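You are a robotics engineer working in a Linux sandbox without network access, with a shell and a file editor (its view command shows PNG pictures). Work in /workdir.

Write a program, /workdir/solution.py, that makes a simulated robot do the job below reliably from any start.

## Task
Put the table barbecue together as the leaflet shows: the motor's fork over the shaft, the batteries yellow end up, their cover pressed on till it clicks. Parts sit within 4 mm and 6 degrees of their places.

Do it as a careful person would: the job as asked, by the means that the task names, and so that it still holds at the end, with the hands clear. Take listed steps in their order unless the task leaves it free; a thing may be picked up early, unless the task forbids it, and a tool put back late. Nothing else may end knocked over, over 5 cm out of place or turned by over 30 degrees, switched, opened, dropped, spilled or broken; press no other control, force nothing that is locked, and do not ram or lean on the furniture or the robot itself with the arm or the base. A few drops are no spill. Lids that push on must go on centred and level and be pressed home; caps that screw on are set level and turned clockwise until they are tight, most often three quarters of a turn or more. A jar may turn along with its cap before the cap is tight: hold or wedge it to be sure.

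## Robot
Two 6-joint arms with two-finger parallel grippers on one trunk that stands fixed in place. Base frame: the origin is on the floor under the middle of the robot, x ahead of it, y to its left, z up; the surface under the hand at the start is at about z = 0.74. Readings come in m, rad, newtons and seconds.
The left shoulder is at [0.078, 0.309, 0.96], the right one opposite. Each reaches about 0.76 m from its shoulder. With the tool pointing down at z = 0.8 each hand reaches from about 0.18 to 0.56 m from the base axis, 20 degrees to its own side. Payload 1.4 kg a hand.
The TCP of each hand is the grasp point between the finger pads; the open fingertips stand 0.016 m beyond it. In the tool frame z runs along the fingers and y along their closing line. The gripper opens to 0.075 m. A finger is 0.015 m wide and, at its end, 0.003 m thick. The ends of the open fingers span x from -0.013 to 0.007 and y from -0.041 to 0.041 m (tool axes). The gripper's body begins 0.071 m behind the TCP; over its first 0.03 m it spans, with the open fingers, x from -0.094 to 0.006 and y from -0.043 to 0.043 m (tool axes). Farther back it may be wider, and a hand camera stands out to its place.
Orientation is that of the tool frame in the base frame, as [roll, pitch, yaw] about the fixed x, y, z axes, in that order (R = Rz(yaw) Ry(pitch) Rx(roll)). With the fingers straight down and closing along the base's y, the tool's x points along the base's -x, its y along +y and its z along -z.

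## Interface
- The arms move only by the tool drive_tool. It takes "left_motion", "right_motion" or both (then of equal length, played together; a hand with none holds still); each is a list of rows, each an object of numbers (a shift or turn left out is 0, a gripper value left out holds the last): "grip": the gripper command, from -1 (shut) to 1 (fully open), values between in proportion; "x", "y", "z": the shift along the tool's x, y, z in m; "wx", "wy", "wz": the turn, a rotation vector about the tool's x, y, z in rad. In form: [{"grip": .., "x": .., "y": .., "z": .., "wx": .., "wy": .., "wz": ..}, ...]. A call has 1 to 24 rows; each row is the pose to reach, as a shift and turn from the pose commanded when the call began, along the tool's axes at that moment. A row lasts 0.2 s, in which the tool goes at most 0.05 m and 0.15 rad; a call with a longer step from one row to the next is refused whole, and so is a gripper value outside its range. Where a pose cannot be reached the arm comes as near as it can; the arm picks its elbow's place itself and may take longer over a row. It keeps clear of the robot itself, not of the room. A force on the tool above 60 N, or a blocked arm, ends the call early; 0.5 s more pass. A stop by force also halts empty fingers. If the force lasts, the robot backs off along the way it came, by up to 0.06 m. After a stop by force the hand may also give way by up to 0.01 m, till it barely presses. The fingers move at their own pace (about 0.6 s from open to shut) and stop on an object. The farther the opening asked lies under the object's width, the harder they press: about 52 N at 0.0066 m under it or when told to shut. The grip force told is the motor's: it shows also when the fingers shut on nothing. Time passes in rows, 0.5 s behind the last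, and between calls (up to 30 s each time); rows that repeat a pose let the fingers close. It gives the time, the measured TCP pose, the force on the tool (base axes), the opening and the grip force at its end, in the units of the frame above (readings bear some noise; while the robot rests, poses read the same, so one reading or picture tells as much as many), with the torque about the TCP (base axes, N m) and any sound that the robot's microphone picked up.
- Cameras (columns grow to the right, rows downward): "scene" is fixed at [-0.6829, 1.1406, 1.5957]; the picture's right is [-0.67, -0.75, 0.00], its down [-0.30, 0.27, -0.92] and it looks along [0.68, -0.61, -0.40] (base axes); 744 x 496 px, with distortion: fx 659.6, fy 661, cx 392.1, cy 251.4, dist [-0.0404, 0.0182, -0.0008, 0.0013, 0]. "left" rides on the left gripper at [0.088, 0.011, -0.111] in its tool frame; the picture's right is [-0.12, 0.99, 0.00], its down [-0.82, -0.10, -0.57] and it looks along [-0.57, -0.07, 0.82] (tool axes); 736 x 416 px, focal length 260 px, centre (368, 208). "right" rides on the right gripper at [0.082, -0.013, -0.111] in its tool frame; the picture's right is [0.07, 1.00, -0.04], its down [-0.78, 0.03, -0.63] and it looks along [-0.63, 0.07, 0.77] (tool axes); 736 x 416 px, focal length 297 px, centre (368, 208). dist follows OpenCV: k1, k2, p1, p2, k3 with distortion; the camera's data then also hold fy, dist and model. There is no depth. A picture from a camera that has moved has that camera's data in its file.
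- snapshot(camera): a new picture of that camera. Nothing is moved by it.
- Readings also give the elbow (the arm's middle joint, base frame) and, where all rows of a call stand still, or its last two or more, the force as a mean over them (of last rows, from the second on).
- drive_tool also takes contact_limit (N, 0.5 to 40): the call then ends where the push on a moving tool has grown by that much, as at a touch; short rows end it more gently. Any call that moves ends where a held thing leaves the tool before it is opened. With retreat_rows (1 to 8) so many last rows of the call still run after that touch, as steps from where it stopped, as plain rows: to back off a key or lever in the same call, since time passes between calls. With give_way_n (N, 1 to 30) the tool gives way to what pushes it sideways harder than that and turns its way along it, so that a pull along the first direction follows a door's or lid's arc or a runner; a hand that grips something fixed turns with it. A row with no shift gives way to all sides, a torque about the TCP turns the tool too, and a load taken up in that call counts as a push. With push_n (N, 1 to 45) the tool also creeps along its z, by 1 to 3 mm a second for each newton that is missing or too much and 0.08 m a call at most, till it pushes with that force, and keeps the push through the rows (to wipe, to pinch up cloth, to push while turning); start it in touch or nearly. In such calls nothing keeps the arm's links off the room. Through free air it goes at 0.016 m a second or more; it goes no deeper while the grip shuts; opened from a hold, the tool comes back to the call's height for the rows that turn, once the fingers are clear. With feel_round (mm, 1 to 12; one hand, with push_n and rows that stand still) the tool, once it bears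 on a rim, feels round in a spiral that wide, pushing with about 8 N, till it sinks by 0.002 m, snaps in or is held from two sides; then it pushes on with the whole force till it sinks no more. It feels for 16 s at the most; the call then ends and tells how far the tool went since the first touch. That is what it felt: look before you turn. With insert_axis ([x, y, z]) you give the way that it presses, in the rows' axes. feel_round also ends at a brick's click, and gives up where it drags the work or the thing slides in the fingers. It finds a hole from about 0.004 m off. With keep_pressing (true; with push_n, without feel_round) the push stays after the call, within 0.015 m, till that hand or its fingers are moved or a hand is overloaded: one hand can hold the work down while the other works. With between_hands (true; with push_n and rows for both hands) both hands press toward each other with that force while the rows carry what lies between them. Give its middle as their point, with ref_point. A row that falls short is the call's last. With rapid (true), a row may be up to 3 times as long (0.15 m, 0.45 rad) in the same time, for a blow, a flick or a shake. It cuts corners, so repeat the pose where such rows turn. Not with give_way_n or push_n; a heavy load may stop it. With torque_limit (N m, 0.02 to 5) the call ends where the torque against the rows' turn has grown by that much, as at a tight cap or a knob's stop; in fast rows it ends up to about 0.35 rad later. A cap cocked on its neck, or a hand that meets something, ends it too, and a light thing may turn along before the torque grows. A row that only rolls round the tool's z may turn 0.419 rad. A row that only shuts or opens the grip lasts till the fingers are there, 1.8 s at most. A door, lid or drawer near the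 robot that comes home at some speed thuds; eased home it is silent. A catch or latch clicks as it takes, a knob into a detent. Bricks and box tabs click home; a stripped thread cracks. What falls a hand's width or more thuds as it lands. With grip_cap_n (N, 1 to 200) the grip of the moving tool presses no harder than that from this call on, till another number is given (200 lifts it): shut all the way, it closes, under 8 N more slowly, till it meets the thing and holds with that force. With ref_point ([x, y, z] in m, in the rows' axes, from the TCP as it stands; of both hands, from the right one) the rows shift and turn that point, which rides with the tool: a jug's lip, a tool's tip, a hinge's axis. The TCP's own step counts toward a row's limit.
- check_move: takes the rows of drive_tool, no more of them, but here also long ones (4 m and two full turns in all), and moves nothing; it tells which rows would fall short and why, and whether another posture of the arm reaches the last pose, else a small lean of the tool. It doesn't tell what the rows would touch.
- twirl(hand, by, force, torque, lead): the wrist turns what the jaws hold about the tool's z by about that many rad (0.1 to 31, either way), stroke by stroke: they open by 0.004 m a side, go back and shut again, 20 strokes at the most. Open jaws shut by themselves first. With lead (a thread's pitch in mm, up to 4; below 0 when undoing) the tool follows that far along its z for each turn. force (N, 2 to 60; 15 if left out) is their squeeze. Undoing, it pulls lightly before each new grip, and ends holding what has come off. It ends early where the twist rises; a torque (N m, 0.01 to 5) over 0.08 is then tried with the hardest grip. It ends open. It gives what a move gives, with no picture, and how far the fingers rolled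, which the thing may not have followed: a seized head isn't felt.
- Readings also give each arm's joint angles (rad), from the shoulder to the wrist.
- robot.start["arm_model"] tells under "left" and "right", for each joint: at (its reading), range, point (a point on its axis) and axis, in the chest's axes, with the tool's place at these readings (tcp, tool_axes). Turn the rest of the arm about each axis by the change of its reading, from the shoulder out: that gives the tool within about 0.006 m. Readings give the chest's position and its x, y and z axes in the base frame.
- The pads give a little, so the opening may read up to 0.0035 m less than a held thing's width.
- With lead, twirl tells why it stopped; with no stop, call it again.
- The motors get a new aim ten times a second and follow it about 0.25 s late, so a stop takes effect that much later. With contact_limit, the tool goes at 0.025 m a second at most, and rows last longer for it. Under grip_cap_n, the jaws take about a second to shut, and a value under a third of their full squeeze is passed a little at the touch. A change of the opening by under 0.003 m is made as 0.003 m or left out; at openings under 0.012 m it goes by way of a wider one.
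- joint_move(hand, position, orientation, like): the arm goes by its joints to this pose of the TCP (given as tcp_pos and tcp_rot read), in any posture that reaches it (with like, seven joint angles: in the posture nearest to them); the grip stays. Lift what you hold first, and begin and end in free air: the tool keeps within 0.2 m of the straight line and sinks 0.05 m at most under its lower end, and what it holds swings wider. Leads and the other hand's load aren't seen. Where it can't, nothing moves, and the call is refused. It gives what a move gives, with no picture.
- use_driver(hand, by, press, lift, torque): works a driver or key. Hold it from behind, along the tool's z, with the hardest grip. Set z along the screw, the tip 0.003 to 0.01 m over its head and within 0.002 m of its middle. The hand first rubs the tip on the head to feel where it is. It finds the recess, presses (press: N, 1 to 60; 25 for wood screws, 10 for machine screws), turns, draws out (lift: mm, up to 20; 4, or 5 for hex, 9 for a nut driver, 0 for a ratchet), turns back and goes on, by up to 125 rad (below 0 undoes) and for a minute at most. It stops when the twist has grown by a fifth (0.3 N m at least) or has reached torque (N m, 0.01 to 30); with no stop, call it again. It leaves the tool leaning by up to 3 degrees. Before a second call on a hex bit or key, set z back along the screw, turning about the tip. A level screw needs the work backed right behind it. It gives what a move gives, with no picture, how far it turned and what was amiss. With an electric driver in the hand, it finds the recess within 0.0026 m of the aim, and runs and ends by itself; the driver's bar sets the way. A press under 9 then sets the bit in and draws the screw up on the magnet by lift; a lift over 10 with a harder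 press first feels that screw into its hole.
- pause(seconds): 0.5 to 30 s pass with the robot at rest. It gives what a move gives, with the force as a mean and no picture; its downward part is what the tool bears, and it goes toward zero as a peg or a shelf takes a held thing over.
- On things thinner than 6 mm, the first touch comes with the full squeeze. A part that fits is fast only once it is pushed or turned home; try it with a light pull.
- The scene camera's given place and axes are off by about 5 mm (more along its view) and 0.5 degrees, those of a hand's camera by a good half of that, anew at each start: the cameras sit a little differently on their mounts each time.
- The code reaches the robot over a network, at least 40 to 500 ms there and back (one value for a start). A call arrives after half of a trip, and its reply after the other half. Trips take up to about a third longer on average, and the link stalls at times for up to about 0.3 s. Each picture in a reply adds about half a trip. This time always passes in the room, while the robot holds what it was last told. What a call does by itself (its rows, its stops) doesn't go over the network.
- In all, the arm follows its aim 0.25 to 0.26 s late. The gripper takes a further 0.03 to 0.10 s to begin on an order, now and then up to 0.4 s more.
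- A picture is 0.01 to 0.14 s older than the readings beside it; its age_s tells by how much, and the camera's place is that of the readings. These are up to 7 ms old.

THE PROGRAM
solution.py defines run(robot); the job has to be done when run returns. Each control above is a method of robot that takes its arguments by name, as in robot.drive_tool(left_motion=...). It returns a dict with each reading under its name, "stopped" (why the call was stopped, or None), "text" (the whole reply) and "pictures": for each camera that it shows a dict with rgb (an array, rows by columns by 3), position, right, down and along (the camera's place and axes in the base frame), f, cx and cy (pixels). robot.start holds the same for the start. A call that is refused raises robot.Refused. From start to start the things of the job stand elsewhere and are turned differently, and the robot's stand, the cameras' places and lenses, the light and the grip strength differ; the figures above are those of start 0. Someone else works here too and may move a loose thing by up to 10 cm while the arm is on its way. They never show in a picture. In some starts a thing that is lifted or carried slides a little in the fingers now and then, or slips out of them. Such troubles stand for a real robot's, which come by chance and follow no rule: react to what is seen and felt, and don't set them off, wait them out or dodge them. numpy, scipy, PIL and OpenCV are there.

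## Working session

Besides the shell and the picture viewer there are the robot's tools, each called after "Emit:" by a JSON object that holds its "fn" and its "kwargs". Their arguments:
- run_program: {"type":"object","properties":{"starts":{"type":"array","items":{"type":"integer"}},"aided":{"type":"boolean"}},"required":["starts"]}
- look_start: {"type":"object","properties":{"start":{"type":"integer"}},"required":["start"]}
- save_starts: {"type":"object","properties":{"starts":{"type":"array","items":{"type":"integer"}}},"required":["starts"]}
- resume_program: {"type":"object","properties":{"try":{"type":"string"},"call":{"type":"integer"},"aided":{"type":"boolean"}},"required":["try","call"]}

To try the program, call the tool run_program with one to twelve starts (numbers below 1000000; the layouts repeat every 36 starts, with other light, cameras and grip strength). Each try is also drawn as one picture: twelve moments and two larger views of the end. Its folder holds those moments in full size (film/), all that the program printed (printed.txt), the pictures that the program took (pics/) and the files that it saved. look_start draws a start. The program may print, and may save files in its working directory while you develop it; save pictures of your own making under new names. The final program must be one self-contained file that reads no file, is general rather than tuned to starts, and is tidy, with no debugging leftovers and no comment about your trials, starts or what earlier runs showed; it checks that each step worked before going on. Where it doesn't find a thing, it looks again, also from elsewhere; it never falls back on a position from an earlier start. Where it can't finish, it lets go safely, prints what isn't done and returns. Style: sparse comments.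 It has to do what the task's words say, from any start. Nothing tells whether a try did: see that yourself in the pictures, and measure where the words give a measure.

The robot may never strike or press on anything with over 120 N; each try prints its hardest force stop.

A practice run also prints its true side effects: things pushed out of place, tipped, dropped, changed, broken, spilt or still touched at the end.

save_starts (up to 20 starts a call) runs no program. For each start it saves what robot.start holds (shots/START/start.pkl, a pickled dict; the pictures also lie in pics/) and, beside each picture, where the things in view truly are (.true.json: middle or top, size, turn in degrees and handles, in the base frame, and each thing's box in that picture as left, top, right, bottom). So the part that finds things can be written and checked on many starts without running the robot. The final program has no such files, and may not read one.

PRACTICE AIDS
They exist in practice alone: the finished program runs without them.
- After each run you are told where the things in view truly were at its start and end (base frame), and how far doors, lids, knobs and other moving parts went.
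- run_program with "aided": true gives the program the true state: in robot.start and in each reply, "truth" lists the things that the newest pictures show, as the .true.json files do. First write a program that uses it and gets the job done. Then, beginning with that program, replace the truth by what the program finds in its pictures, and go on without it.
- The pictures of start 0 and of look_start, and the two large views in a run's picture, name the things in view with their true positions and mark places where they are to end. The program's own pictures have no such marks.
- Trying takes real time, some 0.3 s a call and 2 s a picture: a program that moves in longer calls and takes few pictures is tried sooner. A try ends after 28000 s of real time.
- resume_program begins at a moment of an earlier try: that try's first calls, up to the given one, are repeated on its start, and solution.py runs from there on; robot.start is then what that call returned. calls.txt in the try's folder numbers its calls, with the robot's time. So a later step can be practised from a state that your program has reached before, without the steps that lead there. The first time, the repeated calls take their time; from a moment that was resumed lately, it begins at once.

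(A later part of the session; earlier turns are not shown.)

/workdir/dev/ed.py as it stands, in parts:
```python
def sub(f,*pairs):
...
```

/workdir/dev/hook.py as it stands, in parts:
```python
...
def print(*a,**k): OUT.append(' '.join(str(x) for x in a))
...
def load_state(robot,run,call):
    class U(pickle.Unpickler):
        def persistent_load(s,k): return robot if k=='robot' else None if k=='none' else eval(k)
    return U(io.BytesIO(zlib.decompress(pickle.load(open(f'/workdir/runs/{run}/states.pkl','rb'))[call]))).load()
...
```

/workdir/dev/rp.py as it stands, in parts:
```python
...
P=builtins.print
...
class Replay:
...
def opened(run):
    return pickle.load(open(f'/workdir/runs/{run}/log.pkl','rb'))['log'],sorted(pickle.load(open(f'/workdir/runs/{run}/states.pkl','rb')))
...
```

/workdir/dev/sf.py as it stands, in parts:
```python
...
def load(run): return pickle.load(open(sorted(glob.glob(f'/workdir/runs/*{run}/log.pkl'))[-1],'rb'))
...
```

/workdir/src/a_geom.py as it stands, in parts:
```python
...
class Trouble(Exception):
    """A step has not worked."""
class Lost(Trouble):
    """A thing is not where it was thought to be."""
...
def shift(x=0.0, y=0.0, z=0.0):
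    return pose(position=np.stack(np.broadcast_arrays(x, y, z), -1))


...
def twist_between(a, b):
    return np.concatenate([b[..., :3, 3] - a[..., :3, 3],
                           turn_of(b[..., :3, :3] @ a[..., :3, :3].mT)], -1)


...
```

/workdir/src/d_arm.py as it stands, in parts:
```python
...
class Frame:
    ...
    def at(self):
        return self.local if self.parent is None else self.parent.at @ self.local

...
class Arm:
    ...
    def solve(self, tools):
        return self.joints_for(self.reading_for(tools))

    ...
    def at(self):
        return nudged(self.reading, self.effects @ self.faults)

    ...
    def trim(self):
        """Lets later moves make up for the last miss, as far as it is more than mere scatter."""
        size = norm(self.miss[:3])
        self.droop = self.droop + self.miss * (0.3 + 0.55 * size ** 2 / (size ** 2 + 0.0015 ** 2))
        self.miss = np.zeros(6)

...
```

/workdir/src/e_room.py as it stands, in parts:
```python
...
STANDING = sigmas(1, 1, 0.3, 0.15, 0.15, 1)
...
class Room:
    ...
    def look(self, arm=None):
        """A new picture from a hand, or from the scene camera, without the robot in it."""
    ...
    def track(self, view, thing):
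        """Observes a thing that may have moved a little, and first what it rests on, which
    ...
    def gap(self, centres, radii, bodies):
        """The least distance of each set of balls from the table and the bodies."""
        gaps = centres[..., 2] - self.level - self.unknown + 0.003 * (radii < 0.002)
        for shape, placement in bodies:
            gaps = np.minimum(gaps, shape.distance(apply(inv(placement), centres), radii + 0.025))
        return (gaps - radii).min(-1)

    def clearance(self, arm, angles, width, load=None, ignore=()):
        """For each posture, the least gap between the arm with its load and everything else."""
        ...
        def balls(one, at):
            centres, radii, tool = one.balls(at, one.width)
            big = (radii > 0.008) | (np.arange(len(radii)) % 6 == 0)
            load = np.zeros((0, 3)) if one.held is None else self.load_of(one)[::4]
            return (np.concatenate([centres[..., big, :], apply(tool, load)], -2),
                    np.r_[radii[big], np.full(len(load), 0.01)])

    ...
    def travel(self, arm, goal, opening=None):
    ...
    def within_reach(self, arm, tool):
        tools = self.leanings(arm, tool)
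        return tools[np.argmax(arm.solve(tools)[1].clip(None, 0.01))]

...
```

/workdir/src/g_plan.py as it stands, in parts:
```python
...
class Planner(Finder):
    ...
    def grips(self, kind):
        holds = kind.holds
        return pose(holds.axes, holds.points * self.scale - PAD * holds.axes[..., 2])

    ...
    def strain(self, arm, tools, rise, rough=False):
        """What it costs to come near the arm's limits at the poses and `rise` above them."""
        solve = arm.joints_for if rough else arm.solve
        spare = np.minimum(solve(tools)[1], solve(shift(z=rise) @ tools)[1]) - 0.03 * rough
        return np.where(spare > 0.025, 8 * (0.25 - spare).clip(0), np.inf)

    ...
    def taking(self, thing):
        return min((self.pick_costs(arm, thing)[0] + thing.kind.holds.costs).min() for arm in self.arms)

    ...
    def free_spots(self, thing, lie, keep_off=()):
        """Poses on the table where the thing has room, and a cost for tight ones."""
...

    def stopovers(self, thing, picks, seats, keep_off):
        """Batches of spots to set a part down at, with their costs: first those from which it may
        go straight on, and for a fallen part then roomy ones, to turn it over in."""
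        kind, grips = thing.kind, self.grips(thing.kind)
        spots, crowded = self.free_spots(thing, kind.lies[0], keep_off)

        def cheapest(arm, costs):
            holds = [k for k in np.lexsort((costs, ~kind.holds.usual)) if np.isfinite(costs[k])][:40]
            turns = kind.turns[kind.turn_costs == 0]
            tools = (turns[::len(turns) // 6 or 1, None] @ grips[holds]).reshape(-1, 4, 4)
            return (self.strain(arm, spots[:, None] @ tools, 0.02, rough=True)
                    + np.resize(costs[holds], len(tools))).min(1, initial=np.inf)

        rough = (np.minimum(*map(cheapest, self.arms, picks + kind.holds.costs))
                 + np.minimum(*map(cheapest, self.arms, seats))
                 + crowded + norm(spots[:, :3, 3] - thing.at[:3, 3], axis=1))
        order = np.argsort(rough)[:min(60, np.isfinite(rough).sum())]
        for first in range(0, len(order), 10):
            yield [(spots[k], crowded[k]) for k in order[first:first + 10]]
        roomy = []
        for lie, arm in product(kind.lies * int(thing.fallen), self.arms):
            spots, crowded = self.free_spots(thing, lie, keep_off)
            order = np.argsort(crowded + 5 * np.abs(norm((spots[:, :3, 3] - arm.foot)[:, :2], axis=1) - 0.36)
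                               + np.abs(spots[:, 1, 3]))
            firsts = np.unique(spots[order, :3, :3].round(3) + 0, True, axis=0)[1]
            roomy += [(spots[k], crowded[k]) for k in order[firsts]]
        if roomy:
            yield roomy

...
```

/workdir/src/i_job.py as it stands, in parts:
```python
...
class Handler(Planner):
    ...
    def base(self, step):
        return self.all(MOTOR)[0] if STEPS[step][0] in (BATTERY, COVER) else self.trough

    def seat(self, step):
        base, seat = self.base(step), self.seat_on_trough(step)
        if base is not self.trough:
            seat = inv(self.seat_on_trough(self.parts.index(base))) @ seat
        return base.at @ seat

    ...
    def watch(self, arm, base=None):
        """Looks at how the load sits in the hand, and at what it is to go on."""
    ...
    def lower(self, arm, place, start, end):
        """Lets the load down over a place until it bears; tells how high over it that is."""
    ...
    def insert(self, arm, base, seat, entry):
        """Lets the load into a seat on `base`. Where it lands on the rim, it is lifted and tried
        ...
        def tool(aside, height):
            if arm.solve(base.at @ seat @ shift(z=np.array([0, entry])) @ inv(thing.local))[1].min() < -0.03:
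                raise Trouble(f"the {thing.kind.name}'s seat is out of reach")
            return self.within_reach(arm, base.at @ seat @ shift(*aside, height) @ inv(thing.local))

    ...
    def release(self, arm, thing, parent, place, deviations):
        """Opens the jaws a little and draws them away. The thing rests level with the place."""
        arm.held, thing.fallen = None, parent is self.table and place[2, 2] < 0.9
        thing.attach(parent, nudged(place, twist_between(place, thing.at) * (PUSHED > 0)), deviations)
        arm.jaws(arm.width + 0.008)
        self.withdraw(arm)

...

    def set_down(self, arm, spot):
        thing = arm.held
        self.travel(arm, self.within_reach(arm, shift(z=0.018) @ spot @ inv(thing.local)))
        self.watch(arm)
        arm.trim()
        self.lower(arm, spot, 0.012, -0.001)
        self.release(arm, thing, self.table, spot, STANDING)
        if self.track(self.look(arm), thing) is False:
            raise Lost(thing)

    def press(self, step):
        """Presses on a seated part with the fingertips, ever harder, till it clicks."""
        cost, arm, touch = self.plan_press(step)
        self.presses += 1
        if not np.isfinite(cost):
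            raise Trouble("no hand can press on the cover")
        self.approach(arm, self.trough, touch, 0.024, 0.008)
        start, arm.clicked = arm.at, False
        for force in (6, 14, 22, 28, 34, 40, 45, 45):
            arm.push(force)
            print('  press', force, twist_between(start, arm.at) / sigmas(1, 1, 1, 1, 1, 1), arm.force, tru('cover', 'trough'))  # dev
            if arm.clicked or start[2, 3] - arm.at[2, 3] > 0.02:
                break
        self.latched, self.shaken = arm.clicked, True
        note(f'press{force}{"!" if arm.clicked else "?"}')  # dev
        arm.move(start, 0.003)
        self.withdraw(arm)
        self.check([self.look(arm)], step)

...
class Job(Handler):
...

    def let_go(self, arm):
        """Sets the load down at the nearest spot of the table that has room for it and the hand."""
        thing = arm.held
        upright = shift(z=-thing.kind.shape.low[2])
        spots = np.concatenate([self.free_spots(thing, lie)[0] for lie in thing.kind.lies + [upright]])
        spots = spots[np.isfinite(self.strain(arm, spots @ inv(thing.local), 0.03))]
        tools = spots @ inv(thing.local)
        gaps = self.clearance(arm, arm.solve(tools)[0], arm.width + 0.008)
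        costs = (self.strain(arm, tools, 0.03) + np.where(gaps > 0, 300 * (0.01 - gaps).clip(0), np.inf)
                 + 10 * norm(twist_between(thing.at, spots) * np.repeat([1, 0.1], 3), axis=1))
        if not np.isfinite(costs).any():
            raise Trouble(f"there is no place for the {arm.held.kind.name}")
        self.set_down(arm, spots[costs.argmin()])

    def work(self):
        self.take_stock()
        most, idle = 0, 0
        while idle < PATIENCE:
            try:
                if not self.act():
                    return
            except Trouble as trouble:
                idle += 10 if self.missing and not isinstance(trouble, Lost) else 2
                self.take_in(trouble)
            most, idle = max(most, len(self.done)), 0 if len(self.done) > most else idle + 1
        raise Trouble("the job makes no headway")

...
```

```bash
cd /workdir && cat dev/hook.py dev/rp.py dev/r6.py dev/build.py; cat dev/ed.py
```

```text
# ---- dev hooks: logging
import pickle, time, traceback, builtins
np.set_printoptions(precision=2,suppress=True,linewidth=200)
LOG=[]; FITS=[]; OUT=[]; T0=time.time()
def print(*a,**k): OUT.append(' '.join(str(x) for x in a))
def say(*a): print(*a); builtins.print(*a)
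NOTES=[]
def note(a):
    print('NOTE',a,len(LOG))
    if len(a)<3 or a not in NOTES[-1:]: NOTES.append(a)
class Tap:
    def __init__(s,r): s.r=r; s.start=r.start; s.Refused=r.Refused; LOG.append(('start',{},s.slim(r.start))); s.clock=0
    def slim(s,r):
        r=dict(r); r['pictures']={c:{**p,'rgb':cv2.imencode('.png',p['rgb'])[1]} for c,p in r.get('pictures',{}).items()}; return r
    def __getattr__(s,n):
        def f(**k):
            try: r=getattr(s.r,n)(**k)
            except s.r.Refused as e: print('   REFUSED',n,e); LOG.append((n,k,{'refused':str(e)})); raise
            LOG.append((n,k,s.slim(r))); s.clock=r.get('clock',s.clock)
            odd={a:b for a,b in r.items() if not a.startswith(('left_','right_','chest','left joints','right joints')) and a not in('text','pictures','clock','truth','taken','stopped','stops so far')}
            if odd or r['stopped']: print('   !!',len(LOG)-1,n,str(odd or r['stopped'])[:260])
            return r
        return f
_fit=Room.fit
def fit(s,view,thing,*a,**k):
    t=time.time(); F=_fit(s,view,thing,*a,**k); d=twist_between(thing.at,F.at)/sigmas(1,1,1,1,1,1)
    sl,no=s.expect(view,thing)
    FITS.append(dict(pic=view.id,kind=thing.kind.name,camera=view.camera,guess=thing.at,at=F.at,scale=s.scale,score=F.score,length=F.length,spread=sl@s.belief.spread@sl.T+no,others=[(o.kind.name,o.at) for o in s.things if o is not thing]))
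    print(f'     fit {len(FITS)-1} pic {view.id} {thing.kind.name} {F.score:.2f}/{F.length:.0f} d',d.round(1),f'scale {s.scale:.4f}')
    return F
Room.fit=fit
MASKS={}
def tight(s,arm,g,path):
    G=s.clearance(arm,path,arm.width,s.load_of(arm)); G0=s.clearance(arm,path,arm.width); A=s.gap_between_arms(arm,path)-.02; k=np.minimum(G,A).argmin()
    c,r,tool=arm.balls(path[k],arm.width)
    if arm.held: l=apply(tool,s.load_of(arm)); c=np.r_[c,l]; r=np.r_[r,0*l[:,0]]
    w=min([(s.gap(c,r,[t.body]),t.kind.name) for t in s.things if t is not arm.held]+[(s.gap(c,r,[(TRUNK,np.eye(4))]),'trunk')])
    print(f'  TIGHT {g:.2f} at {k}/{len(path)} all {G[k]*1000:.0f} noload {G0[k]*1000:.0f} arms {A[k]*1000:.0f} {w[1]} {w[0]*1000:.0f}',path[0],path[-1])
Room.tight=tight
_look=Room.look
def look(s,arm=None):
    v=_look(s,arm); v.id=len(LOG)-1; MASKS[v.id]=np.packbits(v.clear); return v
Room.look=look
def finish():
    import re
    say(re.sub(r'(spit:[lr]\d+@-?\d+ ){6}','SP ',' '.join(NOTES)).replace(' is not where it should be',' LOST').replace('[the ','[')[:900],f'{time.time()-T0:.0f}s')
    open('out.txt','w').write('\n'.join(OUT)); pickle.dump(dict(log=LOG,fits=FITS,masks=MASKS),open('log.pkl','wb')); pickle.dump(STATES,open('states.pkl','wb'))
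import io,zlib,glob
STATES={}
def dump_state(job):
    G={id(v):k for k,v in globals().items() if isinstance(v,(Kind,Shape)) or isinstance(v,type) and v.__module__==Job.__module__}
    G.update({id(k):f'LEAFLETS[{i}]' for i,k in enumerate(LEAFLETS)})
    class P(pickle.Pickler):
        def persistent_id(s,o): return 'robot' if o is job.robot else 'none' if isinstance(o,View) else G.get(id(o))
    b=io.BytesIO(); P(b).dump(job); STATES[len(LOG)-1]=zlib.compress(b.getvalue(),1); print('STATE',len(LOG)-1)
def load_state(robot,run,call):
    class U(pickle.Unpickler):
        def persistent_load(s,k): return robot if k=='robot' else None if k=='none' else eval(k)
    return U(io.BytesIO(zlib.decompress(pickle.load(open(f'/workdir/runs/{run}/states.pkl','rb'))[call]))).load()
def dumping(cls,name):
    f=getattr(cls,name)
    def g(s,*a,**k):
        if isinstance(s.robot,Tap): dump_state(s)
        return f(s,*a,**k)
    setattr(cls,name,g)
dumping(Job,'act')
def tru(*names):
    r=[r for _,_,r in LOG if r.get('truth')]
    return ' | '.join(f"{x['name'].split()[-1]} {x['centre']} {x['yaw']:.0f} t{x.get('tilt')}" for x in (r[-1]['truth'] if r else []) if x['name'].split()[-1] in names)
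def truths():
    T={}
    for _,_,r in LOG:
        t=r.get('truth') or []
        if isinstance(t,dict): t=t['things']
        N={}
        for a in t: N.setdefault(a['name'].split()[-1],{})[tuple(a['centre'])]=a
        for n,v in N.items():
            if len(v)>=len(T.get(n,[])): T[n]=list(v.values())
    return T
def from_truth(job,T,wide=sigmas(3,3,.3,.15,.15,2)):
    s=T['trough'][0]['size'][0]/.312; z=T['trough'][0]['foot_top_z'][0]+.002
    job.belief.scale=s; job.table.local[2,3]=z
    P=lambda t,dy=0:pose(rz((t['yaw']+dy)*DEG),(*t['centre'][:2],z))
    job.add(TROUGH,P(T['trough'][0])@shift(-.025*s,-.0225*s),wide)
    for n,k in dict(grate=GRATE,battery=BATTERY,cover=COVER,guard=GUARD).items():
        for t in T.get(n,[]): job.add(k,P(t),wide)
    job.add(MOTOR,P(T['motor'][0])@shift(.0055*s),wide)
    for n,k,dy in (('rest',REST_RACK,0),('shaft',CRADLE,0),('spit',SPIT_RACK,90)):
        M=P(T[n][0],dy); M[:2,3]=np.mean([t['centre'][:2] for t in T[n]],0); M=M@shift(-STOCK[k][0][1][0]*MM*s)
        job.add(k,M,wide)
    if 'leaflet' in T: job.add(LEAFLETS[9],T['leaflet'],wide)
def assign(job):
    job.trough=job.all(TROUGH)[0]; job.parts=[]
    for kind,*_ in STEPS: job.parts.append([t for t in job.all(kind) if t not in job.parts][0])
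    job.mark_table()
# replay of logged replies into the current build (python dev/build.py hook r0 first)
import sys; sys.path.insert(0,'/workdir')
import solution as S, builtins
from solution import *
P=builtins.print
class Done(Exception): pass
class Replay:
    class Refused(Exception): pass
    def __init__(s,log,i,end): s.log,s.i,s.end=log,i,end
    def __getattr__(s,n):
        def f(**k):
            s.i+=1
            if s.i>s.end or s.log[s.i][0]!=n: raise Done(f'{s.i} {n}')
            r=dict(s.log[s.i][2])
            if 'refused' in r: raise s.Refused(r['refused'])
            r['pictures']={c:{**p,'rgb':cv2.imdecode(p['rgb'],1)} for c,p in r['pictures'].items()}
            return r
        return f
def opened(run):
    return pickle.load(open(f'/workdir/runs/{run}/log.pkl','rb'))['log'],sorted(pickle.load(open(f'/workdir/runs/{run}/states.pkl','rb')))
def true_of(log,i,thing):
    T=[x for x in log[i][2].get('truth') or [] if x['name'].split()[-1]==thing.kind.name.split()[-1]]
    m=apply(thing.body[1],thing.kind.shape.middle)
    return min(T,key=lambda x:norm(m-x['centre'])) if T else None
def run(robot):
    tap=Tap(robot)
    try:
        job=load_state(tap,RUN,CALL)
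        for t in job.things: t.pulls=getattr(t,'pulls',0)
        job.take_stock=lambda:0; job.__dict__.pop('take_stock'); Job.take_stock=lambda s:0
        act=Job.act; Job.act=lambda s:len(s.done)<UNTIL and len(LOG)<globals().get('MOST',300) and act(s)
        job.work()
    except Exception: say(traceback.format_exc()[-500:])
    finish()
# build.py [dev files...]: concatenates src/ (and the dev hooks named) into solution.py
import sys,glob,re
out=''
for f in sorted(glob.glob('/workdir/src/*.py')):
    out+=''.join(l for l in open(f) if '# build: drop' not in l and (len(sys.argv)>1 or '# dev' not in l))
for f in sys.argv[1:]:
    out+='\n\n'+(f+'\n' if '=' in f else open(f'/workdir/dev/{f}.py').read())
open('/workdir/solution.py','w').write(re.sub(r'\n{4,}','\n\n\n',out))
compile(out,'solution.py','exec'); print(len(out.splitlines()),'lines')
def sub(f,*pairs):
    f='/workdir/'+f; s=open(f).read()
    for a,b in zip(pairs[::2],pairs[1::2]):
        if isinstance(a,tuple):
            assert s.count(a[0])==1,(a[0],s.count(a[0])); i=s.index(a[0]); j=s.index(a[1],i+1) if a[1] else len(s); s=s[:i]+b+s[j:]
        else:
            assert s.count(a)==1,(a,s.count(a)); s=s.replace(a,b)
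    open(f,'w').write(s)
```

```bash
cd /workdir && cat > /tmp/q1.py <<'EOF'
import sys; sys.path.insert(0,'/workdir/dev')
from rp import *
run='036_start173'
log,st=opened(run)
for call,end in ((322,329),(349,356),(374,381)):
    call=min(st,key=lambda c:abs(c-call))
    job=load_state(Replay(log,call,end),run,call)
    arm=[a for a in job.arms if a.held][0]
    spot=job.errands[0].keywords['spot']
    for name,loc in (('now',arm.held.local),('held_at',arm.held_at)):
        ang=arm.solve(spot@inv(loc))[0]
        c,r,tool=arm.balls(ang,arm.width)
        w=min([(job.gap(c,r,[t.body]),t.kind.name) for t in job.things if t is not arm.held])
        P(call,name,job.clearance(arm,ang,arm.width)*1000,w, ang.round(2))
EOF
python /tmp/q1.py
# force statistics while lowering
cat runs/03[0-6]_start*/out.txt | grep '^  down' | python -c "
import sys,re,numpy as np
F=[]
for l in sys.stdin:
    g=re.findall(r'\[([^\]]*)\]',l); m=np.array(g[0].split(),float); f=np.array(g[1].split(),float); F.append([*m,*f])
F=np.array(F); print(len(F)); print(np.percentile(F[:,8],[1,50,90,99,99.5,99.9]).round(1)); print(F[np.linalg.norm(F[:,6:],axis=1)>24].round(1))
"
```

```text
322 now -17.80977072040439 (np.float64(-0.01780977072040439), 'battery') [ 0.57  0.69  0.82 -2.69 -0.56 -0.26]
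322 held_at 7.042867694611 (np.float64(0.007042867694611), 'battery') [ 0.54  0.6   0.73 -2.39 -0.5  -0.3 ]
349 now -18.62144650681223 (np.float64(-0.01862144650681223), 'battery') [ 0.52  0.67  1.26 -3.21 -0.11 -0.05]
349 held_at 2.1132801973828395 (np.float64(0.0021132801973828396), 'battery') [ 0.51  0.49  1.19 -2.86 -0.1  -0.06]
374 now -18.398809454673135 (np.float64(-0.018398809454673135), 'battery') [ 0.51  0.67  1.25 -3.2  -0.11 -0.05]
374 held_at 2.1640269147700906 (np.float64(0.0021640269147700907), 'battery') [ 0.51  0.49  1.19 -2.86 -0.1  -0.06]
4309
[-6.  -0.2  2.  13.6 14.9 16.5]
[[ -0.3   3.6   3.5  -2.    0.4   1.5 -15.4  -5.   41.5]
 [ -1.1   3.5   4.1  -2.6   0.7   1.8 -16.6  -3.   47. ]]
```

```bash
cd /workdir && cat > /tmp/q2.py <<'EOF'
import sys,glob,os; sys.path.insert(0,'/workdir/dev')
from rp import *
R={}
for d in sorted(glob.glob('runs/03[3-6]_start*')):
    run=os.path.basename(d)
    try: st=sorted(pickle.load(open(d+'/states.pkl','rb')))
    except Exception as e: continue
    raw=pickle.load(open(d+'/states.pkl','rb'))
    for call in st:
        try: job=load_state(None,run,call)
        except Exception as e: P(run,call,e); break
        busy=[a for a in job.arms if a.held]
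        if not busy or job.missing: continue
        arm=busy[0]; e=job.errands[0]; kw=getattr(e,'keywords',{})
        if 'spot' in kw: at,w=kw['spot'],'set'
        elif 'step' in kw: at,w=job.seat(kw['step']),'put'
        else: continue
        ang,sp=arm.solve(at@inv(arm.held.local))
        R.setdefault((w,arm.held.kind.name),[]).append((round(job.clearance(arm,ang,arm.width)*1000,1),round(float(sp),2),run,call))
for k,v in R.items():
    v.sort(); P(k,len(v),[(float(a),r[-3:],c) for a,_,r,c in v[:4]],'spare',min(x[1] for x in v))
EOF
python /tmp/q2.py; sed -n 1,75p src/b_parts.py
```

```text
('set', 'motor') 3 [(9.9, '150', 45), (24.6, '171', 86), (25.7, '162', 89)] spare 0.5
('put', 'worm shaft') 24 [(4.7, '160', 226), (5.4, '169', 227), (5.6, '172', 233), (5.9, '162', 273)] spare 0.25
('put', 'motor') 23 [(5.6, '155', 248), (5.8, '170', 283), (6.2, '169', 255), (6.9, '168', 267)] spare 0.31
('put', 'battery') 45 [(-1.8, '167', 313), (-0.6, '161', 286), (-0.2, '153', 317), (-0.2, '169', 322)] spare 0.25
('put', 'grate') 48 [(9.9, '157', 213), (10.0, '157', 199), (14.3, '157', 65), (14.3, '160', 48)] spare 0.02
('put', 'spit rest') 45 [(9.0, '171', 209), (9.4, '173', 198), (9.6, '156', 205), (10.6, '154', 225)] spare 0.31
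('put', 'battery cover') 22 [(3.1, '157', 443), (3.1, '168', 369), (3.1, '153', 350), (3.1, '162', 422)] spare 0.38
('put', 'spit') 133 [(7.6, '162', 661), (8.8, '155', 581), (9.6, '159', 624), (9.8, '156', 590)] spare 0.3
('put', 'cog guard') 22 [(13.9, '173', 696), (13.9, '177', 590), (15.2, '166', 604), (15.2, '172', 612)] spare 0.28
('set', 'grate') 2 [(9.7, '164', 61), (14.8, '170', 66)] spare 0.7
('set', 'battery') 4 [(-18.6, '173', 349), (-18.4, '173', 374), (-17.8, '173', 322), (-0.4, '164', 350)] spare -0.1
from a_geom import *  # build: drop


# ---------------------------------------------------------------- the kit, at its nominal size

SIDES = (1, -1)
NOTCHES, SLOTS = np.outer((38.5, 46), np.arange(6) - 2.5)
TROUGH_FLOOR = np.transpose(combinations(np.arange(-100, 101, 25), np.arange(-50, 51, 25), 45)) * MM


def trough_solids():
    solids = walls(-120.6, 120.6, -72.3, 72.3, 45.4, 109.2, 2.8)
    solids += [box(-117.8, 117.8, -69.5, 69.5, 45.4, 47.7)]
    for sx in SIDES:
        for sy in SIDES:
            solids += [box(sx * 72.4, sx * 101.4, sy * 77.4, sy * 80.3, 79.5, 109.2),
                       box(sx * 72.4, sx * 75.4, sy * 72.3, sy * 77.4, 79.5, 109.2),
                       box(sx * 98.4, sx * 101.4, sy * 72.3, sy * 77.4, 79.5, 109.2),
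                       rod((sx * 112.7, sy * 52.7, 45.4), (sx * 112.7, sy * 82.6, 2), 3.7,
                           rims=(0, 0)),
                       box(sx * 105.9, sx * 119.5, sy * 72.9, sy * 86.6, 0, 1)]
        ends = sx * 120.6, sx * 126.5
        pin = sx * 123.4, 113.8
        solids += [rod((sx * 112.7, -78.6, 3), (sx * 112.7, 78.6, 3), 3, rims=(0, 0)),
                   box(*ends, 48.3, 121.3, 88.2, 106.9),
                   prism([(85.1, 106.9), (92.6, 106.9), (92.6, 114.2), (90, 119), (85.1, 119)],
                         0, *ends),
                   prism([(121.3, 106.9), (100.6, 106.9), (100.6, 114.2), (103.2, 119),
                          (121.3, 119)], 0, *ends),
                   rod((*pin, 119), (*pin, 158), 2.9, rims=(0, 0)),
                   rod((*pin, 148), (*pin, 150), 7.6),
                   rod((*pin, 158), (*pin, 165), 2.9, 1.2, rims=(0, 1))]
    solids += walls(139.1, 181.4, 60.9, 132, 67.9, 84.2, 2.95)
    return solids + [box(142, 178.5, 63.8, 129.1, 67.9, 71.3), box(120.6, 139.1, 59, 70, 61.6, 71.3)]


def grate_solids():
    """Most of the bars have no edges, lest they be taken for their neighbours."""
    bars = [box(x - 2.6, x + 2.6, -65.5, 65.5, 6.5, 9.8) for x in np.linspace(-111, 111, 14)]
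    for bar in bars[1:4] + bars[5:9] + bars[10:-1]:
        bar.edges = bar.edges[:0]
    return ([box(-16.5, 16.5, -3.7, 3.7, 9.8, 39.8), box(-20.7, 20.7, -5.5, 5.5, 39.8, 54.4)]
            + [box(-113.5, 113.5, s * 53.1, s * 58.7, 0, 6.5) for s in SIDES] + bars)


def rest_solids():
    def flank(x, side):
        return [(x + side * 3.4, 20), (x + side * 3.4, 29), (x + side * 8.2, 36.9)]

    teeth = [flank(a, 1) + flank(b, -1)[::-1] for a, b in zip(NOTCHES, NOTCHES[1:])]
    teeth += [flank(s * NOTCHES[-1], s) + [(s * 120.3, 36.9), (s * 120.3, 20)] for s in SIDES]
    return ([box(-120.3, 120.3, -1.7, 1.7, 0, 20)] + [prism(t, 1, -1.7, 1.7) for t in teeth]
            + [box(s * 76, s * 97.4, -1.7, 1.7, -27.2, 0) for s in SIDES])


def rest_rack_solids():
    return ([box(-105.7, 105.7, -43.4, 43.4, 0, 5.7), box(-105.7, 105.7, -18.6, 18.6, 5.7, 21.8)]
            + [box(-105.7, 105.7, s * 23.9, s * 43.4, 5.7, 21.8) for s in SIDES])


def turned(*sections):
    """Round sections along x, each as its two ends, their radii and which rims are sharp."""
    return [rod((a, 0, 0), (b, 0, 0), ra, rb, rims) for a, b, ra, rb, *rims in sections]


def shaft_solids():
    return turned((-137.7, -117, 2.5, 2.5, 1, 0), (-117, -113.5, 5, 6.05, 1, 0),
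                  (-113.5, 113.5, 6.05, 6.05, 0, 0), (113.5, 117, 6.05, 5, 0, 1),
                  (117, 137.7, 2.5, 2.5, 0, 1))


def cradle_solids():
    solids = [box(-96.3, 96.3, -17.3, 17.3, 0, 4.6)]
    for s in SIDES:
        solids += [box(s * 74.2, s * 89.4, -17.3, 17.3, 4.6, 14.1)]
```

```bash
cd /workdir && cat > /tmp/e.py <<'EOF'
import sys; sys.path.insert(0,'/workdir/dev')
from ed import sub
sub('src/g_plan.py',
'''    def stopovers(self, thing, picks, seats, keep_off):''',
'''    def can_lay(self, arm, place, rise):
        """Whether the arm, with its load as it now sits in the hand, reaches a place and has room."""
        angles, spare = arm.solve(shift(z=np.array([0, rise])) @ place @ inv(arm.held.local))
        return spare.min() > -0.03 and self.clearance(arm, angles[0], arm.width) > -0.005

    def plan_spot(self, arm, near):
        """The spot of the table, nearest to a pose, that has room for the load and the hand."""
        thing, kind = arm.held, arm.held.kind
        upright = shift(z=-kind.shape.low[2])
        spots = np.concatenate([self.free_spots(thing, lie)[0] @ turn
                                for lie in kind.lies + [upright] for turn in kind.few_turns])
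        tools = spots @ inv(thing.local)
        costs = (self.strain(arm, tools, 0.03, rough=True)
                 + norm(twist_between(near, spots) * [10, 10, 10, 3, 3, 0.5], axis=1))
        best = np.argsort(costs)[:1500]
        gaps = self.clearance(arm, arm.solve(tools[best])[0], arm.width + 0.008)
        costs = costs[best] + np.where(gaps > 0, 300 * (0.01 - gaps).clip(0), np.inf)
        if not np.isfinite(costs).any():
            raise Trouble(f"there is no place for the {kind.name}")
        return spots[best[costs.argmin()]]

    def stopovers(self, thing, picks, seats, keep_off):''',
'''            turns = kind.turns[kind.turn_costs == 0]
            tools = (turns[::len(turns) // 6 or 1, None] @ grips[holds]).reshape(-1, 4, 4)
''','''            tools = (kind.few_turns[:, None] @ grips[holds]).reshape(-1, 4, 4)
''')
sub('src/i_job.py',
'''            if arm.solve(base.at @ seat @ shift(z=np.array([0, entry])) @ inv(thing.local))[1].min() < -0.03:
''','''            if not self.can_lay(arm, base.at @ seat, entry):
''',
'''        thing = arm.held
        self.travel(arm, self.within_reach(arm, shift(z=0.018)''','''        thing = arm.held
        if not self.can_lay(arm, spot, 0.012):
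            spot = self.plan_spot(arm, spot)
        self.travel(arm, self.within_reach(arm, shift(z=0.018)''',
('    def let_go(self, arm):','    def work(self):'),'',
'''    def press(self, step):''','''    def let_go(self, arm):
        self.set_down(arm, self.plan_spot(arm, arm.held.at))

    def press(self, step):''')
EOF
python /tmp/e.py; sed -n 120,236p src/b_parts.py
```

```text
    wedge.edges = ring_edges(wedge.corners[[0, 1, 4, 3]])
    return [wedge]


def rims(radius, *centres):
    return [ring_edges(circle(centre, UP, radius)) for centre in centres]


DOWN = np.diag([-1.0, 1.0, -1.0])
ALONG, ACROSS, AROUND = (0, 180), (90, -90), range(0, 360, 15)
ROLLS = (0, 12, -12, 25, -25, 40, -40)
RESCUE = 4.5  # the cost of a hold that is meant for fallen parts
PITCHES = (-30, -15, 0, 10, 20, 30, 40, 47, 52, 56, 60)
FLAT, ALL_ROUND = range(46, 68, 2), range(-180, 180, 15)


def holds(point, headings, width, cost=0.0, pitches=PITCHES, lean=0):
    return [(*point, heading, pitch, width, cost, lean) for heading in headings for pitch in pitches]


def tip_holds(back, height, headings, width, cost):
    """Holds that fall short of a part's middle, for parts at the very end of the arm's reach."""
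    return [row for heading in headings
            for row in holds(rz(heading * DEG) @ (-back, 0, height), [heading], width, cost, FLAT)]


class Holds:
    """Ways to grip a kind of part: the pads' middle, the tool's axes, the width and a cost."""

    def __init__(self, families):
        rows = np.reshape(sum(families, []), (-1, 8))
        heading, pitch, width, cost, lean = rows[:, 3:].T
        self.points, self.widths = rows[:, :3] * MM, width * MM
        self.axes = rx(lean * DEG) @ rz(heading * DEG) @ ry(-pitch * DEG) @ DOWN
        self.costs = cost + ((pitch / 40) ** 2 - pitch.clip(None, 0) / 40).clip(None, 2.5)
        self.usual = (heading % 45 == 0) & (pitch % 10 == 0) & (cost < 1.1)
        self.rows = rows  # dev


class Kind:
    """A kind of thing. `yaws` and `rolls` are the turns that leave it the same, `twins` those that
    nearly do, and `lies` those that it can rest in. `lift` and `entry` tell how deep it sits in its
    rack and in its seat, `slack` how loosely, and `play` how far the jaws open past it. It counts
    as seen when the share `plain` of its edges is found."""

    def __init__(self, name, shape, yaws=ALONG, rolls=(0,), twins=(), lies=(np.eye(3),), holds=(),
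                 lift=10, entry=0, slack=(1, 1), play=14, plain=0.4):
        self.name, self.shape, self.holds, self.plain = name, shape, Holds(holds), plain
        roll, yaw = combinations(rolls, yaws)
        self.turns, self.period = pose(rz(yaw * DEG) @ rx(roll * DEG)), 2 * np.pi / len(yaws)
        self.turn_costs = (roll != 0) * (2 + np.abs(roll) / 30)
        middle = shift(z=shape.middle[2])
        self.twins = [middle @ pose(twin) @ inv(middle) for twin in twins]
        self.lies = [pose(lie, -(shape.corners @ lie[2]).min() * UP) for lie in lies]
        self.lift, self.entry, self.play = lift * MM, entry * MM, play * MM
        self.slack = np.multiply(slack, MM)


QUARTER = np.pi / 2
TROUGH = Kind("trough", Shape(trough_solids()), (0,), play=9, plain=0.35, holds=(
    [holds((x, s * 70.9, 93), ALONG, 2.5, abs(x) / 150) for s in SIDES for x in (-45, 0, 45)]
    + [holds((t * 87, s * 74.9, 95), ALONG, 10.8, 0.7) for s in SIDES for t in SIDES]
    + [holds((s * 119.2, y, 93), ACROSS, 2.5, 0.4) for s in SIDES for y in (-30, 15)]))
GRATE = Kind("grate", Shape(grate_solids()), entry=62, slack=(4, 4), plain=0.33,
             holds=[holds((0, 0, 46), ALONG, 11.6), holds((0, 0, 46), ACROSS, 42.4, 0.6),
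                    holds((0, 0, 48), ACROSS, 42.4, 1, (-22, -8))])
REST = Kind("spit rest", Shape(rest_solids()), lies=[rx(QUARTER)], lift=22, entry=27, plain=0.3,
            holds=[holds((x, 0, 19), ALONG, 3.3, abs(x) / 60) for x in (-38.5, 0, 38.5)]
            + [holds((x, -s * 6, 18.45), ALONG, 37, RESCUE + abs(x) / 60, [0], s * 90)
               for x in (-38.5, 0, 38.5) for s in SIDES])
SHAFT = Kind("worm shaft", Shape(shaft_solids(), ragged=0.08), rolls=ROLLS, lift=14, entry=11, slack=(3, 1.4),
             play=9, plain=0.28,
             holds=[holds((x, 0, 2), ALONG, 13.4, abs(x) / 35 + 0.4 * (lean == 0), lean=lean)
                    for x in (-40, 0, 40) for lean in (0, -8)]
             + [holds((s * 80, 0, 2), ALONG, 13.4, RESCUE) for s in SIDES])
MOTOR = Kind("motor", Shape(*motor_solids(), 1.5), (0,), twins=[rz(np.pi), rx(np.pi), ry(np.pi)],
             lies=[rx(k * QUARTER) for k in range(4)] + [ry(QUARTER), ry(-77 * DEG)], entry=12.5,
             holds=[holds((0, 0, 50), ALONG, 63.4), holds((0, 0, 58), ACROSS, 34.6, 0.4),
                    holds((0, 0, 33), ALONG, 63.4, RESCUE, ALL_ROUND),
                    holds((0, 0, 16), ACROSS, 34.6, RESCUE, [p for p in ALL_ROUND if abs(p) > 80])])
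BATTERY = Kind("battery", Shape(*battery_solids(), 1.5), AROUND, twins=[ry(np.pi)],
               lies=[ry(k * QUARTER) for k in range(3)], entry=29.5,
               holds=[holds((0, 0, 40), AROUND, 25), tip_holds(4, 44, (0, 5, 10), 25, 2),
                      holds((0, 0, 27), [0], 25, RESCUE, ALL_ROUND)]
               + [holds((0, -3 * s, 23.3), [0], 46.5, RESCUE + 1, [0], 90 * s) for s in SIDES])
COVER = Kind("battery cover", Shape(*cover_solids(), 1.5), twins=[rx(np.pi)],
             lies=[np.eye(3), rx(QUARTER), ry(QUARTER)], entry=28,
             holds=[holds((0, 0, 17), ACROSS, 41.6), holds((0, 0, 21), ALONG, 70.5, 3),
                    tip_holds(14, 21, ACROSS, 41.6, 1.5), tip_holds(26, 22, ACROSS, 41.6, 2.5),
                    tip_holds(14, 22, ALONG, 70.5, 4.5),
                    holds((0, 0, 14.5), ACROSS, 41.6, RESCUE, ALL_ROUND),
                    holds((0, 0, 14.5), [0], 70.5, RESCUE + 1, ALL_ROUND)]
             + [holds((-14, 0, 14.5), [0], 28.7, RESCUE, range(30, 151, 15), 90 * s) for s in SIDES])
SPIT = Kind("spit", Shape(spit_solids()), (0,), ROLLS, lift=14, entry=17, slack=(3, 1.2), play=6,
            holds=[holds((x, 0, 0), ALONG, 3.8, x / 100) for x in (0, 35)]
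            + [holds((-80, 0, 0), ALONG, 18, 1), holds((80, 0, 0), ALONG, 3.8, RESCUE)])
GUARD = Kind("cog guard", Shape(*guard_solids()), lies=[np.eye(3), rx(116 * DEG)], entry=16, slack=(3.4, 2),
             holds=[holds((0, 0, 17), AROUND, 19.2), tip_holds(4, 21, AROUND, 19.2, 2)])
REST_RACK = Kind("rack of the rests", Shape(rest_rack_solids()))
CRADLE = Kind("cradle of the shaft", Shape(cradle_solids()))
SPIT_RACK = Kind("rack of the spits", Shape(spit_rack_solids()), (0,))
LEAFLETS = [Kind("leaflet", Shape(leaflet_solids(size), step=6), (0,), plain=0.72)
            for size in np.arange(0.86, 1.15, 0.02)]

# What each rack holds, where, and how loosely.
STOCK = {REST_RACK: [(REST, (0, s * 21.2, 31.8), sigmas(2, 1.5, 0.5, 3, 0.2, 0.4)) for s in SIDES],
         CRADLE: [(SHAFT, (0, 0, 21.9), sigmas(2, 0.8, 0.5, 0, 0.2, 0.4))],
         SPIT_RACK: [(SPIT, (-37.9, y, 23.5), sigmas(2, 1.2, 0.7, 0, 0.3, 0.6)) for y in SLOTS]}

# The leaflet's steps, with each part's seat in the trough's axes: its place and its turn.
STEPS = ([(GRATE, (0, 0, 47.7), 0)]
         + [(REST, (0, s * 74.85, 110.5), 0) for s in SIDES]
         + [(SHAFT, (0.8, 96.6, 110.6), 0), (MOTOR, (160.25, 96.45, 72.1), 0)]
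         + [(BATTERY, (160.25, 96.45 + s * 15.2, 107.6), 0) for s in SIDES]
         + [(COVER, (160.1, 97, 131), 0)]
         + [(SPIT, (x, -38.7, 133.6), 90) for x in NOTCHES[::-1]]
         + [(GUARD, (0, 113.8, 150.6), 0)])
```

```bash
cd /workdir && cat > /tmp/e.py <<'EOF'
import sys; sys.path.insert(0,'/workdir/dev')
from ed import sub
sub('src/b_parts.py',
'''        self.turn_costs = (roll != 0) * (2 + np.abs(roll) / 30)
''','''        self.turn_costs = (roll != 0) * (2 + np.abs(roll) / 30)
        self.few_turns = self.turns[roll == 0][::len(yaws) // 6 or 1]
''')
EOF
python /tmp/e.py; python dev/build.py hook r0; cat > /tmp/q3.py <<'EOF'
import sys,time; sys.path.insert(0,'/workdir/dev')
from rp import *
run='036_start173'
st=sorted(pickle.load(open(f'runs/{run}/states.pkl','rb')))
for call in st:
    job=load_state(None,run,call)
    busy=[a for a in job.arms if a.held]
    if not busy: continue
    arm=busy[0]; kw=getattr(job.errands[0],'keywords',{})
    near=kw.get('spot',arm.held.at); t=time.time()
    try:
        s=job.plan_spot(arm,near); P(call,arm.held.kind.name,near[:3,3].round(3),s[:3,3].round(3),s[2,2].round(2),job.can_lay(arm,s,.012),f'{time.time()-t:.1f}s')
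    except Trouble as e: P(call,e)
EOF
python /tmp/q3.py
```

```text
2760 lines
48 grate [0.36 0.05 0.77] [0.38 0.05 0.75] 1.0 True 0.3s
122 there is no place for the grate
168 spit rest [ 0.42 -0.22  0.81] [ 0.45 -0.12  0.78] 1.0 True 0.6s
198 spit rest [ 0.42 -0.26  0.81] [ 0.45 -0.12  0.78] 1.0 True 0.4s
227 there is no place for the worm shaft
254 motor [ 0.36 -0.12  0.77] [ 0.35 -0.12  0.75] 1.0 True 0.5s
291 battery [ 0.61 -0.55  0.77] [ 0.6  -0.55  0.75] 1.0 True 0.5s
322 battery [ 0.5  -0.12  0.75] [ 0.38 -0.12  0.76] 0.0 True 0.5s
329 battery [ 0.5  -0.12  0.76] [ 0.38 -0.12  0.76] 0.0 True 0.4s
349 battery [ 0.4  -0.12  0.75] [ 0.35 -0.12  0.76] 0.0 True 0.6s
354 battery [ 0.4  -0.12  0.76] [ 0.35 -0.12  0.76] 0.0 True 0.4s
374 battery [ 0.4  -0.12  0.75] [ 0.35 -0.12  0.76] 0.0 True 0.4s
379 battery [ 0.4  -0.12  0.76] [ 0.35 -0.12  0.76] 0.0 True 0.5s
412 battery [ 0.66 -0.32  0.77] [ 0.62 -0.33  0.75] 1.0 True 0.4s
446 battery cover [ 0.58 -0.23  0.77] [ 0.5  -0.12  0.75] 1.0 True 0.4s
506 there is no place for the spit
540 there is no place for the spit
568 there is no place for the spit
596 there is no place for the spit
624 there is no place for the spit
660 spit [0.4  0.47 0.79] [ 0.45 -0.12  0.76] 1.0 True 0.5s
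696 cog guard [ 0.54 -0.46  0.77] [ 0.55 -0.45  0.75] 1.0 True 0.6s
```

```bash
cd /workdir && cat > /tmp/e.py <<'EOF'
import sys; sys.path.insert(0,'/workdir/dev')
from ed import sub
sub('src/g_plan.py',
('    def plan_spot(self, arm, near):','    def stopovers('),
'''    def plan_spot(self, arm, near, lies, otherwise=None):
        """The spot of the table, nearest to a pose, that has room for the load and the hand."""
        thing = arm.held
        spots = np.concatenate([self.free_spots(thing, lie)[0] for lie in lies])
        spots = (spots[:, None] @ thing.kind.few_turns).reshape(-1, 4, 4)
        tools = spots @ inv(thing.local)
        costs = (self.strain(arm, tools, 0.03, rough=True)
                 + norm(twist_between(near, spots) * [10, 10, 10, 3, 3, 0.5], axis=1))
        best = np.argsort(costs)[:1500]
        gaps = self.clearance(arm, arm.solve(tools[best])[0], arm.width + 0.008)
        costs = costs[best] + np.where(gaps > 0, 300 * (0.01 - gaps).clip(0), np.inf)
        return spots[best[costs.argmin()]] if np.isfinite(costs).any() else otherwise

''')
sub('src/i_job.py',
('    def set_down(self, arm, spot):','    def press(self, step):'),
'''    def set_down(self, arm, spot):
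        thing, height = arm.held, arm.held.kind.lift + 0.002
        if not self.can_lay(arm, spot, height):
            spot = self.plan_spot(arm, spot, thing.kind.lies[:1])
        if spot is None:
            raise Trouble(f"there is no place for the {thing.kind.name}")
        self.travel(arm, self.within_reach(arm, shift(z=height + 0.006) @ spot @ inv(thing.local)))
        self.watch(arm)
        arm.trim()
        self.lower(arm, spot, height, -0.001)
        self.release(arm, thing, self.table, spot, STANDING)
        if self.track(self.look(arm), thing) is False:
            raise Lost(thing)

    def let_go(self, arm):
        """Lays the load on the table nearby, any way up, or else on the place that it came from."""
        kind, (parent, local) = arm.held.kind, arm.held.origins[0]
        lies = kind.lies + [shift(z=-kind.shape.low[2])]
        self.set_down(arm, self.plan_spot(arm, arm.held.at, lies, otherwise=parent.at @ local))

''')
EOF
python /tmp/e.py; python dev/build.py hook r0; cat > /tmp/q3.py <<'EOF'
import sys,time; sys.path.insert(0,'/workdir/dev')
from rp import *
run='036_start173'
st=sorted(pickle.load(open(f'runs/{run}/states.pkl','rb')))
for call in st:
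    job=load_state(None,run,call)
    busy=[a for a in job.arms if a.held]
    if not busy: continue
    arm=busy[0]; kw=getattr(job.errands[0],'keywords',{})
    near=kw.get('spot',arm.held.at); t=time.time()
    s=job.plan_spot(arm,near,arm.held.kind.lies[:1]); P(call,arm.held.kind.name,near[:3,3].round(3),None if s is None else (s[:3,3].round(3),s[2,2].round(2),job.can_lay(arm,s,.012)),f'{time.time()-t:.1f}s')
for call in (312,339,364):
    call=min(st,key=lambda c:abs(c-call)); job=load_state(None,run,call); th=job.parts[6]
    P(call,th.at[:3,3],job.taking(th))
EOF
python /tmp/q3.py
```

```text
2762 lines
48 grate [0.36 0.05 0.77] (array([0.38, 0.05, 0.75]), np.float64(1.0), np.True_) 0.1s
122 grate [0.45 0.07 0.86] None 0.2s
168 spit rest [ 0.42 -0.22  0.81] None 0.3s
198 spit rest [ 0.42 -0.26  0.81] None 0.2s
227 worm shaft [ 0.44 -0.35  0.79] None 0.1s
254 motor [ 0.36 -0.12  0.77] (array([ 0.35, -0.12,  0.75]), np.float64(1.0), np.True_) 0.4s
291 battery [ 0.61 -0.55  0.77] (array([ 0.6 , -0.55,  0.75]), np.float64(1.0), np.True_) 0.2s
322 battery [ 0.5  -0.12  0.75] None 0.3s
329 battery [ 0.5  -0.12  0.76] None 0.3s
349 battery [ 0.4  -0.12  0.75] None 0.2s
354 battery [ 0.4  -0.12  0.76] None 0.2s
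374 battery [ 0.4  -0.12  0.75] None 0.2s
379 battery [ 0.4  -0.12  0.76] None 0.3s
412 battery [ 0.66 -0.32  0.77] (array([ 0.62, -0.33,  0.75]), np.float64(1.0), np.True_) 0.2s
446 battery cover [ 0.58 -0.23  0.77] (array([ 0.5 , -0.12,  0.75]), np.float64(1.0), np.True_) 0.3s
506 spit [0.52 0.28 0.79] None 0.4s
540 spit [0.49 0.32 0.79] None 0.3s
568 spit [0.47 0.36 0.79] None 0.2s
596 spit [0.45 0.4  0.79] None 0.3s
624 spit [0.42 0.44 0.79] None 0.2s
660 spit [0.4  0.47 0.79] (array([ 0.45, -0.12,  0.76]), np.float64(1.0), np.True_) 0.3s
696 cog guard [ 0.54 -0.46  0.77] (array([ 0.55, -0.45,  0.75]), np.float64(1.0), np.True_) 0.1s
312 [ 0.8  -0.33  0.75] 6.07491046951868
339 [ 0.8  -0.33  0.75] 7.518243838950438
364 [ 0.79 -0.33  0.75] 8.719097269351412
```

```bash
cd /workdir && python dev/sl.py '036*' | cut -c1-200 | head -30; tail -1 runs/036_start168/printed.txt | cut -c1-900; grep -n -B3 -A1 "NOTE slid" runs/036_start168/out.txt | grep -v "  fit" | cut -c1-200
```

```text
164 grate:r2@0 true [1 2 4 5 5] [] x 0
164 rest:r35@0 true [1 3 3 2 3] [('slid6', 191, 3)] x 0
164 battery:r17@40 true [1 0 4 1 2] [('slid8', 318, 2)] x 1
164 battery:r57@0 true [18 49 47] [] x 0
164 spit:l28@40 true [0 4 4 4 4] [] x 0
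164 spit:l4@20 true [0 4 4 4 4] [] x 0
165 grate:l13@0 true [6 6 6 6 5] [('slid4', 109, 6), ('slid-3', 134, 4)] x 0
165 rest:r36@10 true [1 7 7 8 8] [('slid19', 158, 7), ('slid-11', 172, 7)] x 0
165 rest:r38@30 true [1 1 4 3 3] [] x 1
168 grate:l3@10 true [ 1 10 10 11 10] [('slid8', 51, 10), ('slid-3', 74, 10)] x 0
168 shaft:r80@10 true [0 7 7 7 7] [] x 0
168 battery:r90@0 true [1 0 6 6 6] [] x 0
168 spit:l2@0 true [ 1 -1  2  2  2] [('slid6', 429, 2)] x 0
168 spit:l2@0 true [1 2 1 1 2] [('slid9', 464, 1)] x 0
168 spit:l24@0 true [1 4 4 5 4] [('slid9', 499, 4)] x 0
168 spit:l24@0 true [0 0 2 2 2] [('slid7', 534, 2)] x 0
168 guard:r147@20 true [0 4 6 6 7] [] x 0
172 grate:r27@30 true [1 3 3 3 3] [] x 0
172 rest:r38@30 true [1 6 6 6 6] [('slid4', 168, 6)] x 0
172 spit:l4@20 true [0 5 5 5 5] [] x 0
172 spit:l4@20 true [0 0 4 4 5] [] x 0
173 rest:r37@20 true [1 5 5 5 5] [] x 0
173 rest:r40@47 true [0 1 6 6 6] [] x 0
173 shaft:r81@20 true [0 4 4 4 4] [] x 0
173 guard:r147@20 true [0 4 3 4 3] [] x 0
177 spit:l5@30 true [1 5 5 5 6] [] x 0
177 spit:l4@20 true [1 5 5 5 5] [] x 0
177 spit:l3@10 true [1 6 5 5 5] [] x 0
177 spit:l3@10 true [1 4 3 4 5] [] x 0
177 spit:l3@10 true [1 3 4 4 4] [] x 0
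grate:l3@10 slid8 slid-3 drag:r17/17>-164 grate:l13@0 rest:l37@20 rest:l13@0 [spit rest is out of the left arm's reach #181] rest:l17@40 ? shaft:r80@10 c c motor:l13@0 battery:r90@0 battery:r208@60 cover:r19@52 press6! spit:l2@0 slid6 c spit:l2@0 slid9 c spit:l24@0 slid9 c spit:l24@0 slid7 c spit:l2@0 spit:l3@10 guard:r147@20 The barbecue is put together. 2084s
858-  slide [  78.   76.   56.   29.   65.   56.   82.   94.   30.   59.   61.   87. -192. -129. -130. -154. -144. -179. -201. -171.]
859:NOTE slid8 51
--
959-  slide [477.  -6.  46. 244. 268. 415. 529. 469. 477. 472. 461. 232. 247. 284. 252. 240. -10. -11. -17. -16.]
960:NOTE slid-3 74
--
2997-  slide [137. 136. 169. 178. 187. 192. 189. 189. 185. 174. 158. 144. 125. 102.  79.  63.  30.  26.  19.   9.]
2998:NOTE slid6 429
--
3245-  slide [139. 140. 161. 170. 181. 189. 189. 191. 185. 172. 157. 145. 123. 103.  85.  58.  50.  16.   5.  -3.]
3246:NOTE slid9 464
--
3531-  slide [154. 161. 175. 184. 190. 197. 198. 203. 199. 198. 187. 182. 177. 172. 162. 152. 143. 134. 127. 115.]
3532:NOTE slid9 499
--
3817-  slide [159. 163. 179. 189. 194. 203. 206. 196. 199. 192. 187. 181. 178. 169. 159. 150. 138. 125. 117. 103.]
3818:NOTE slid7 534
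```

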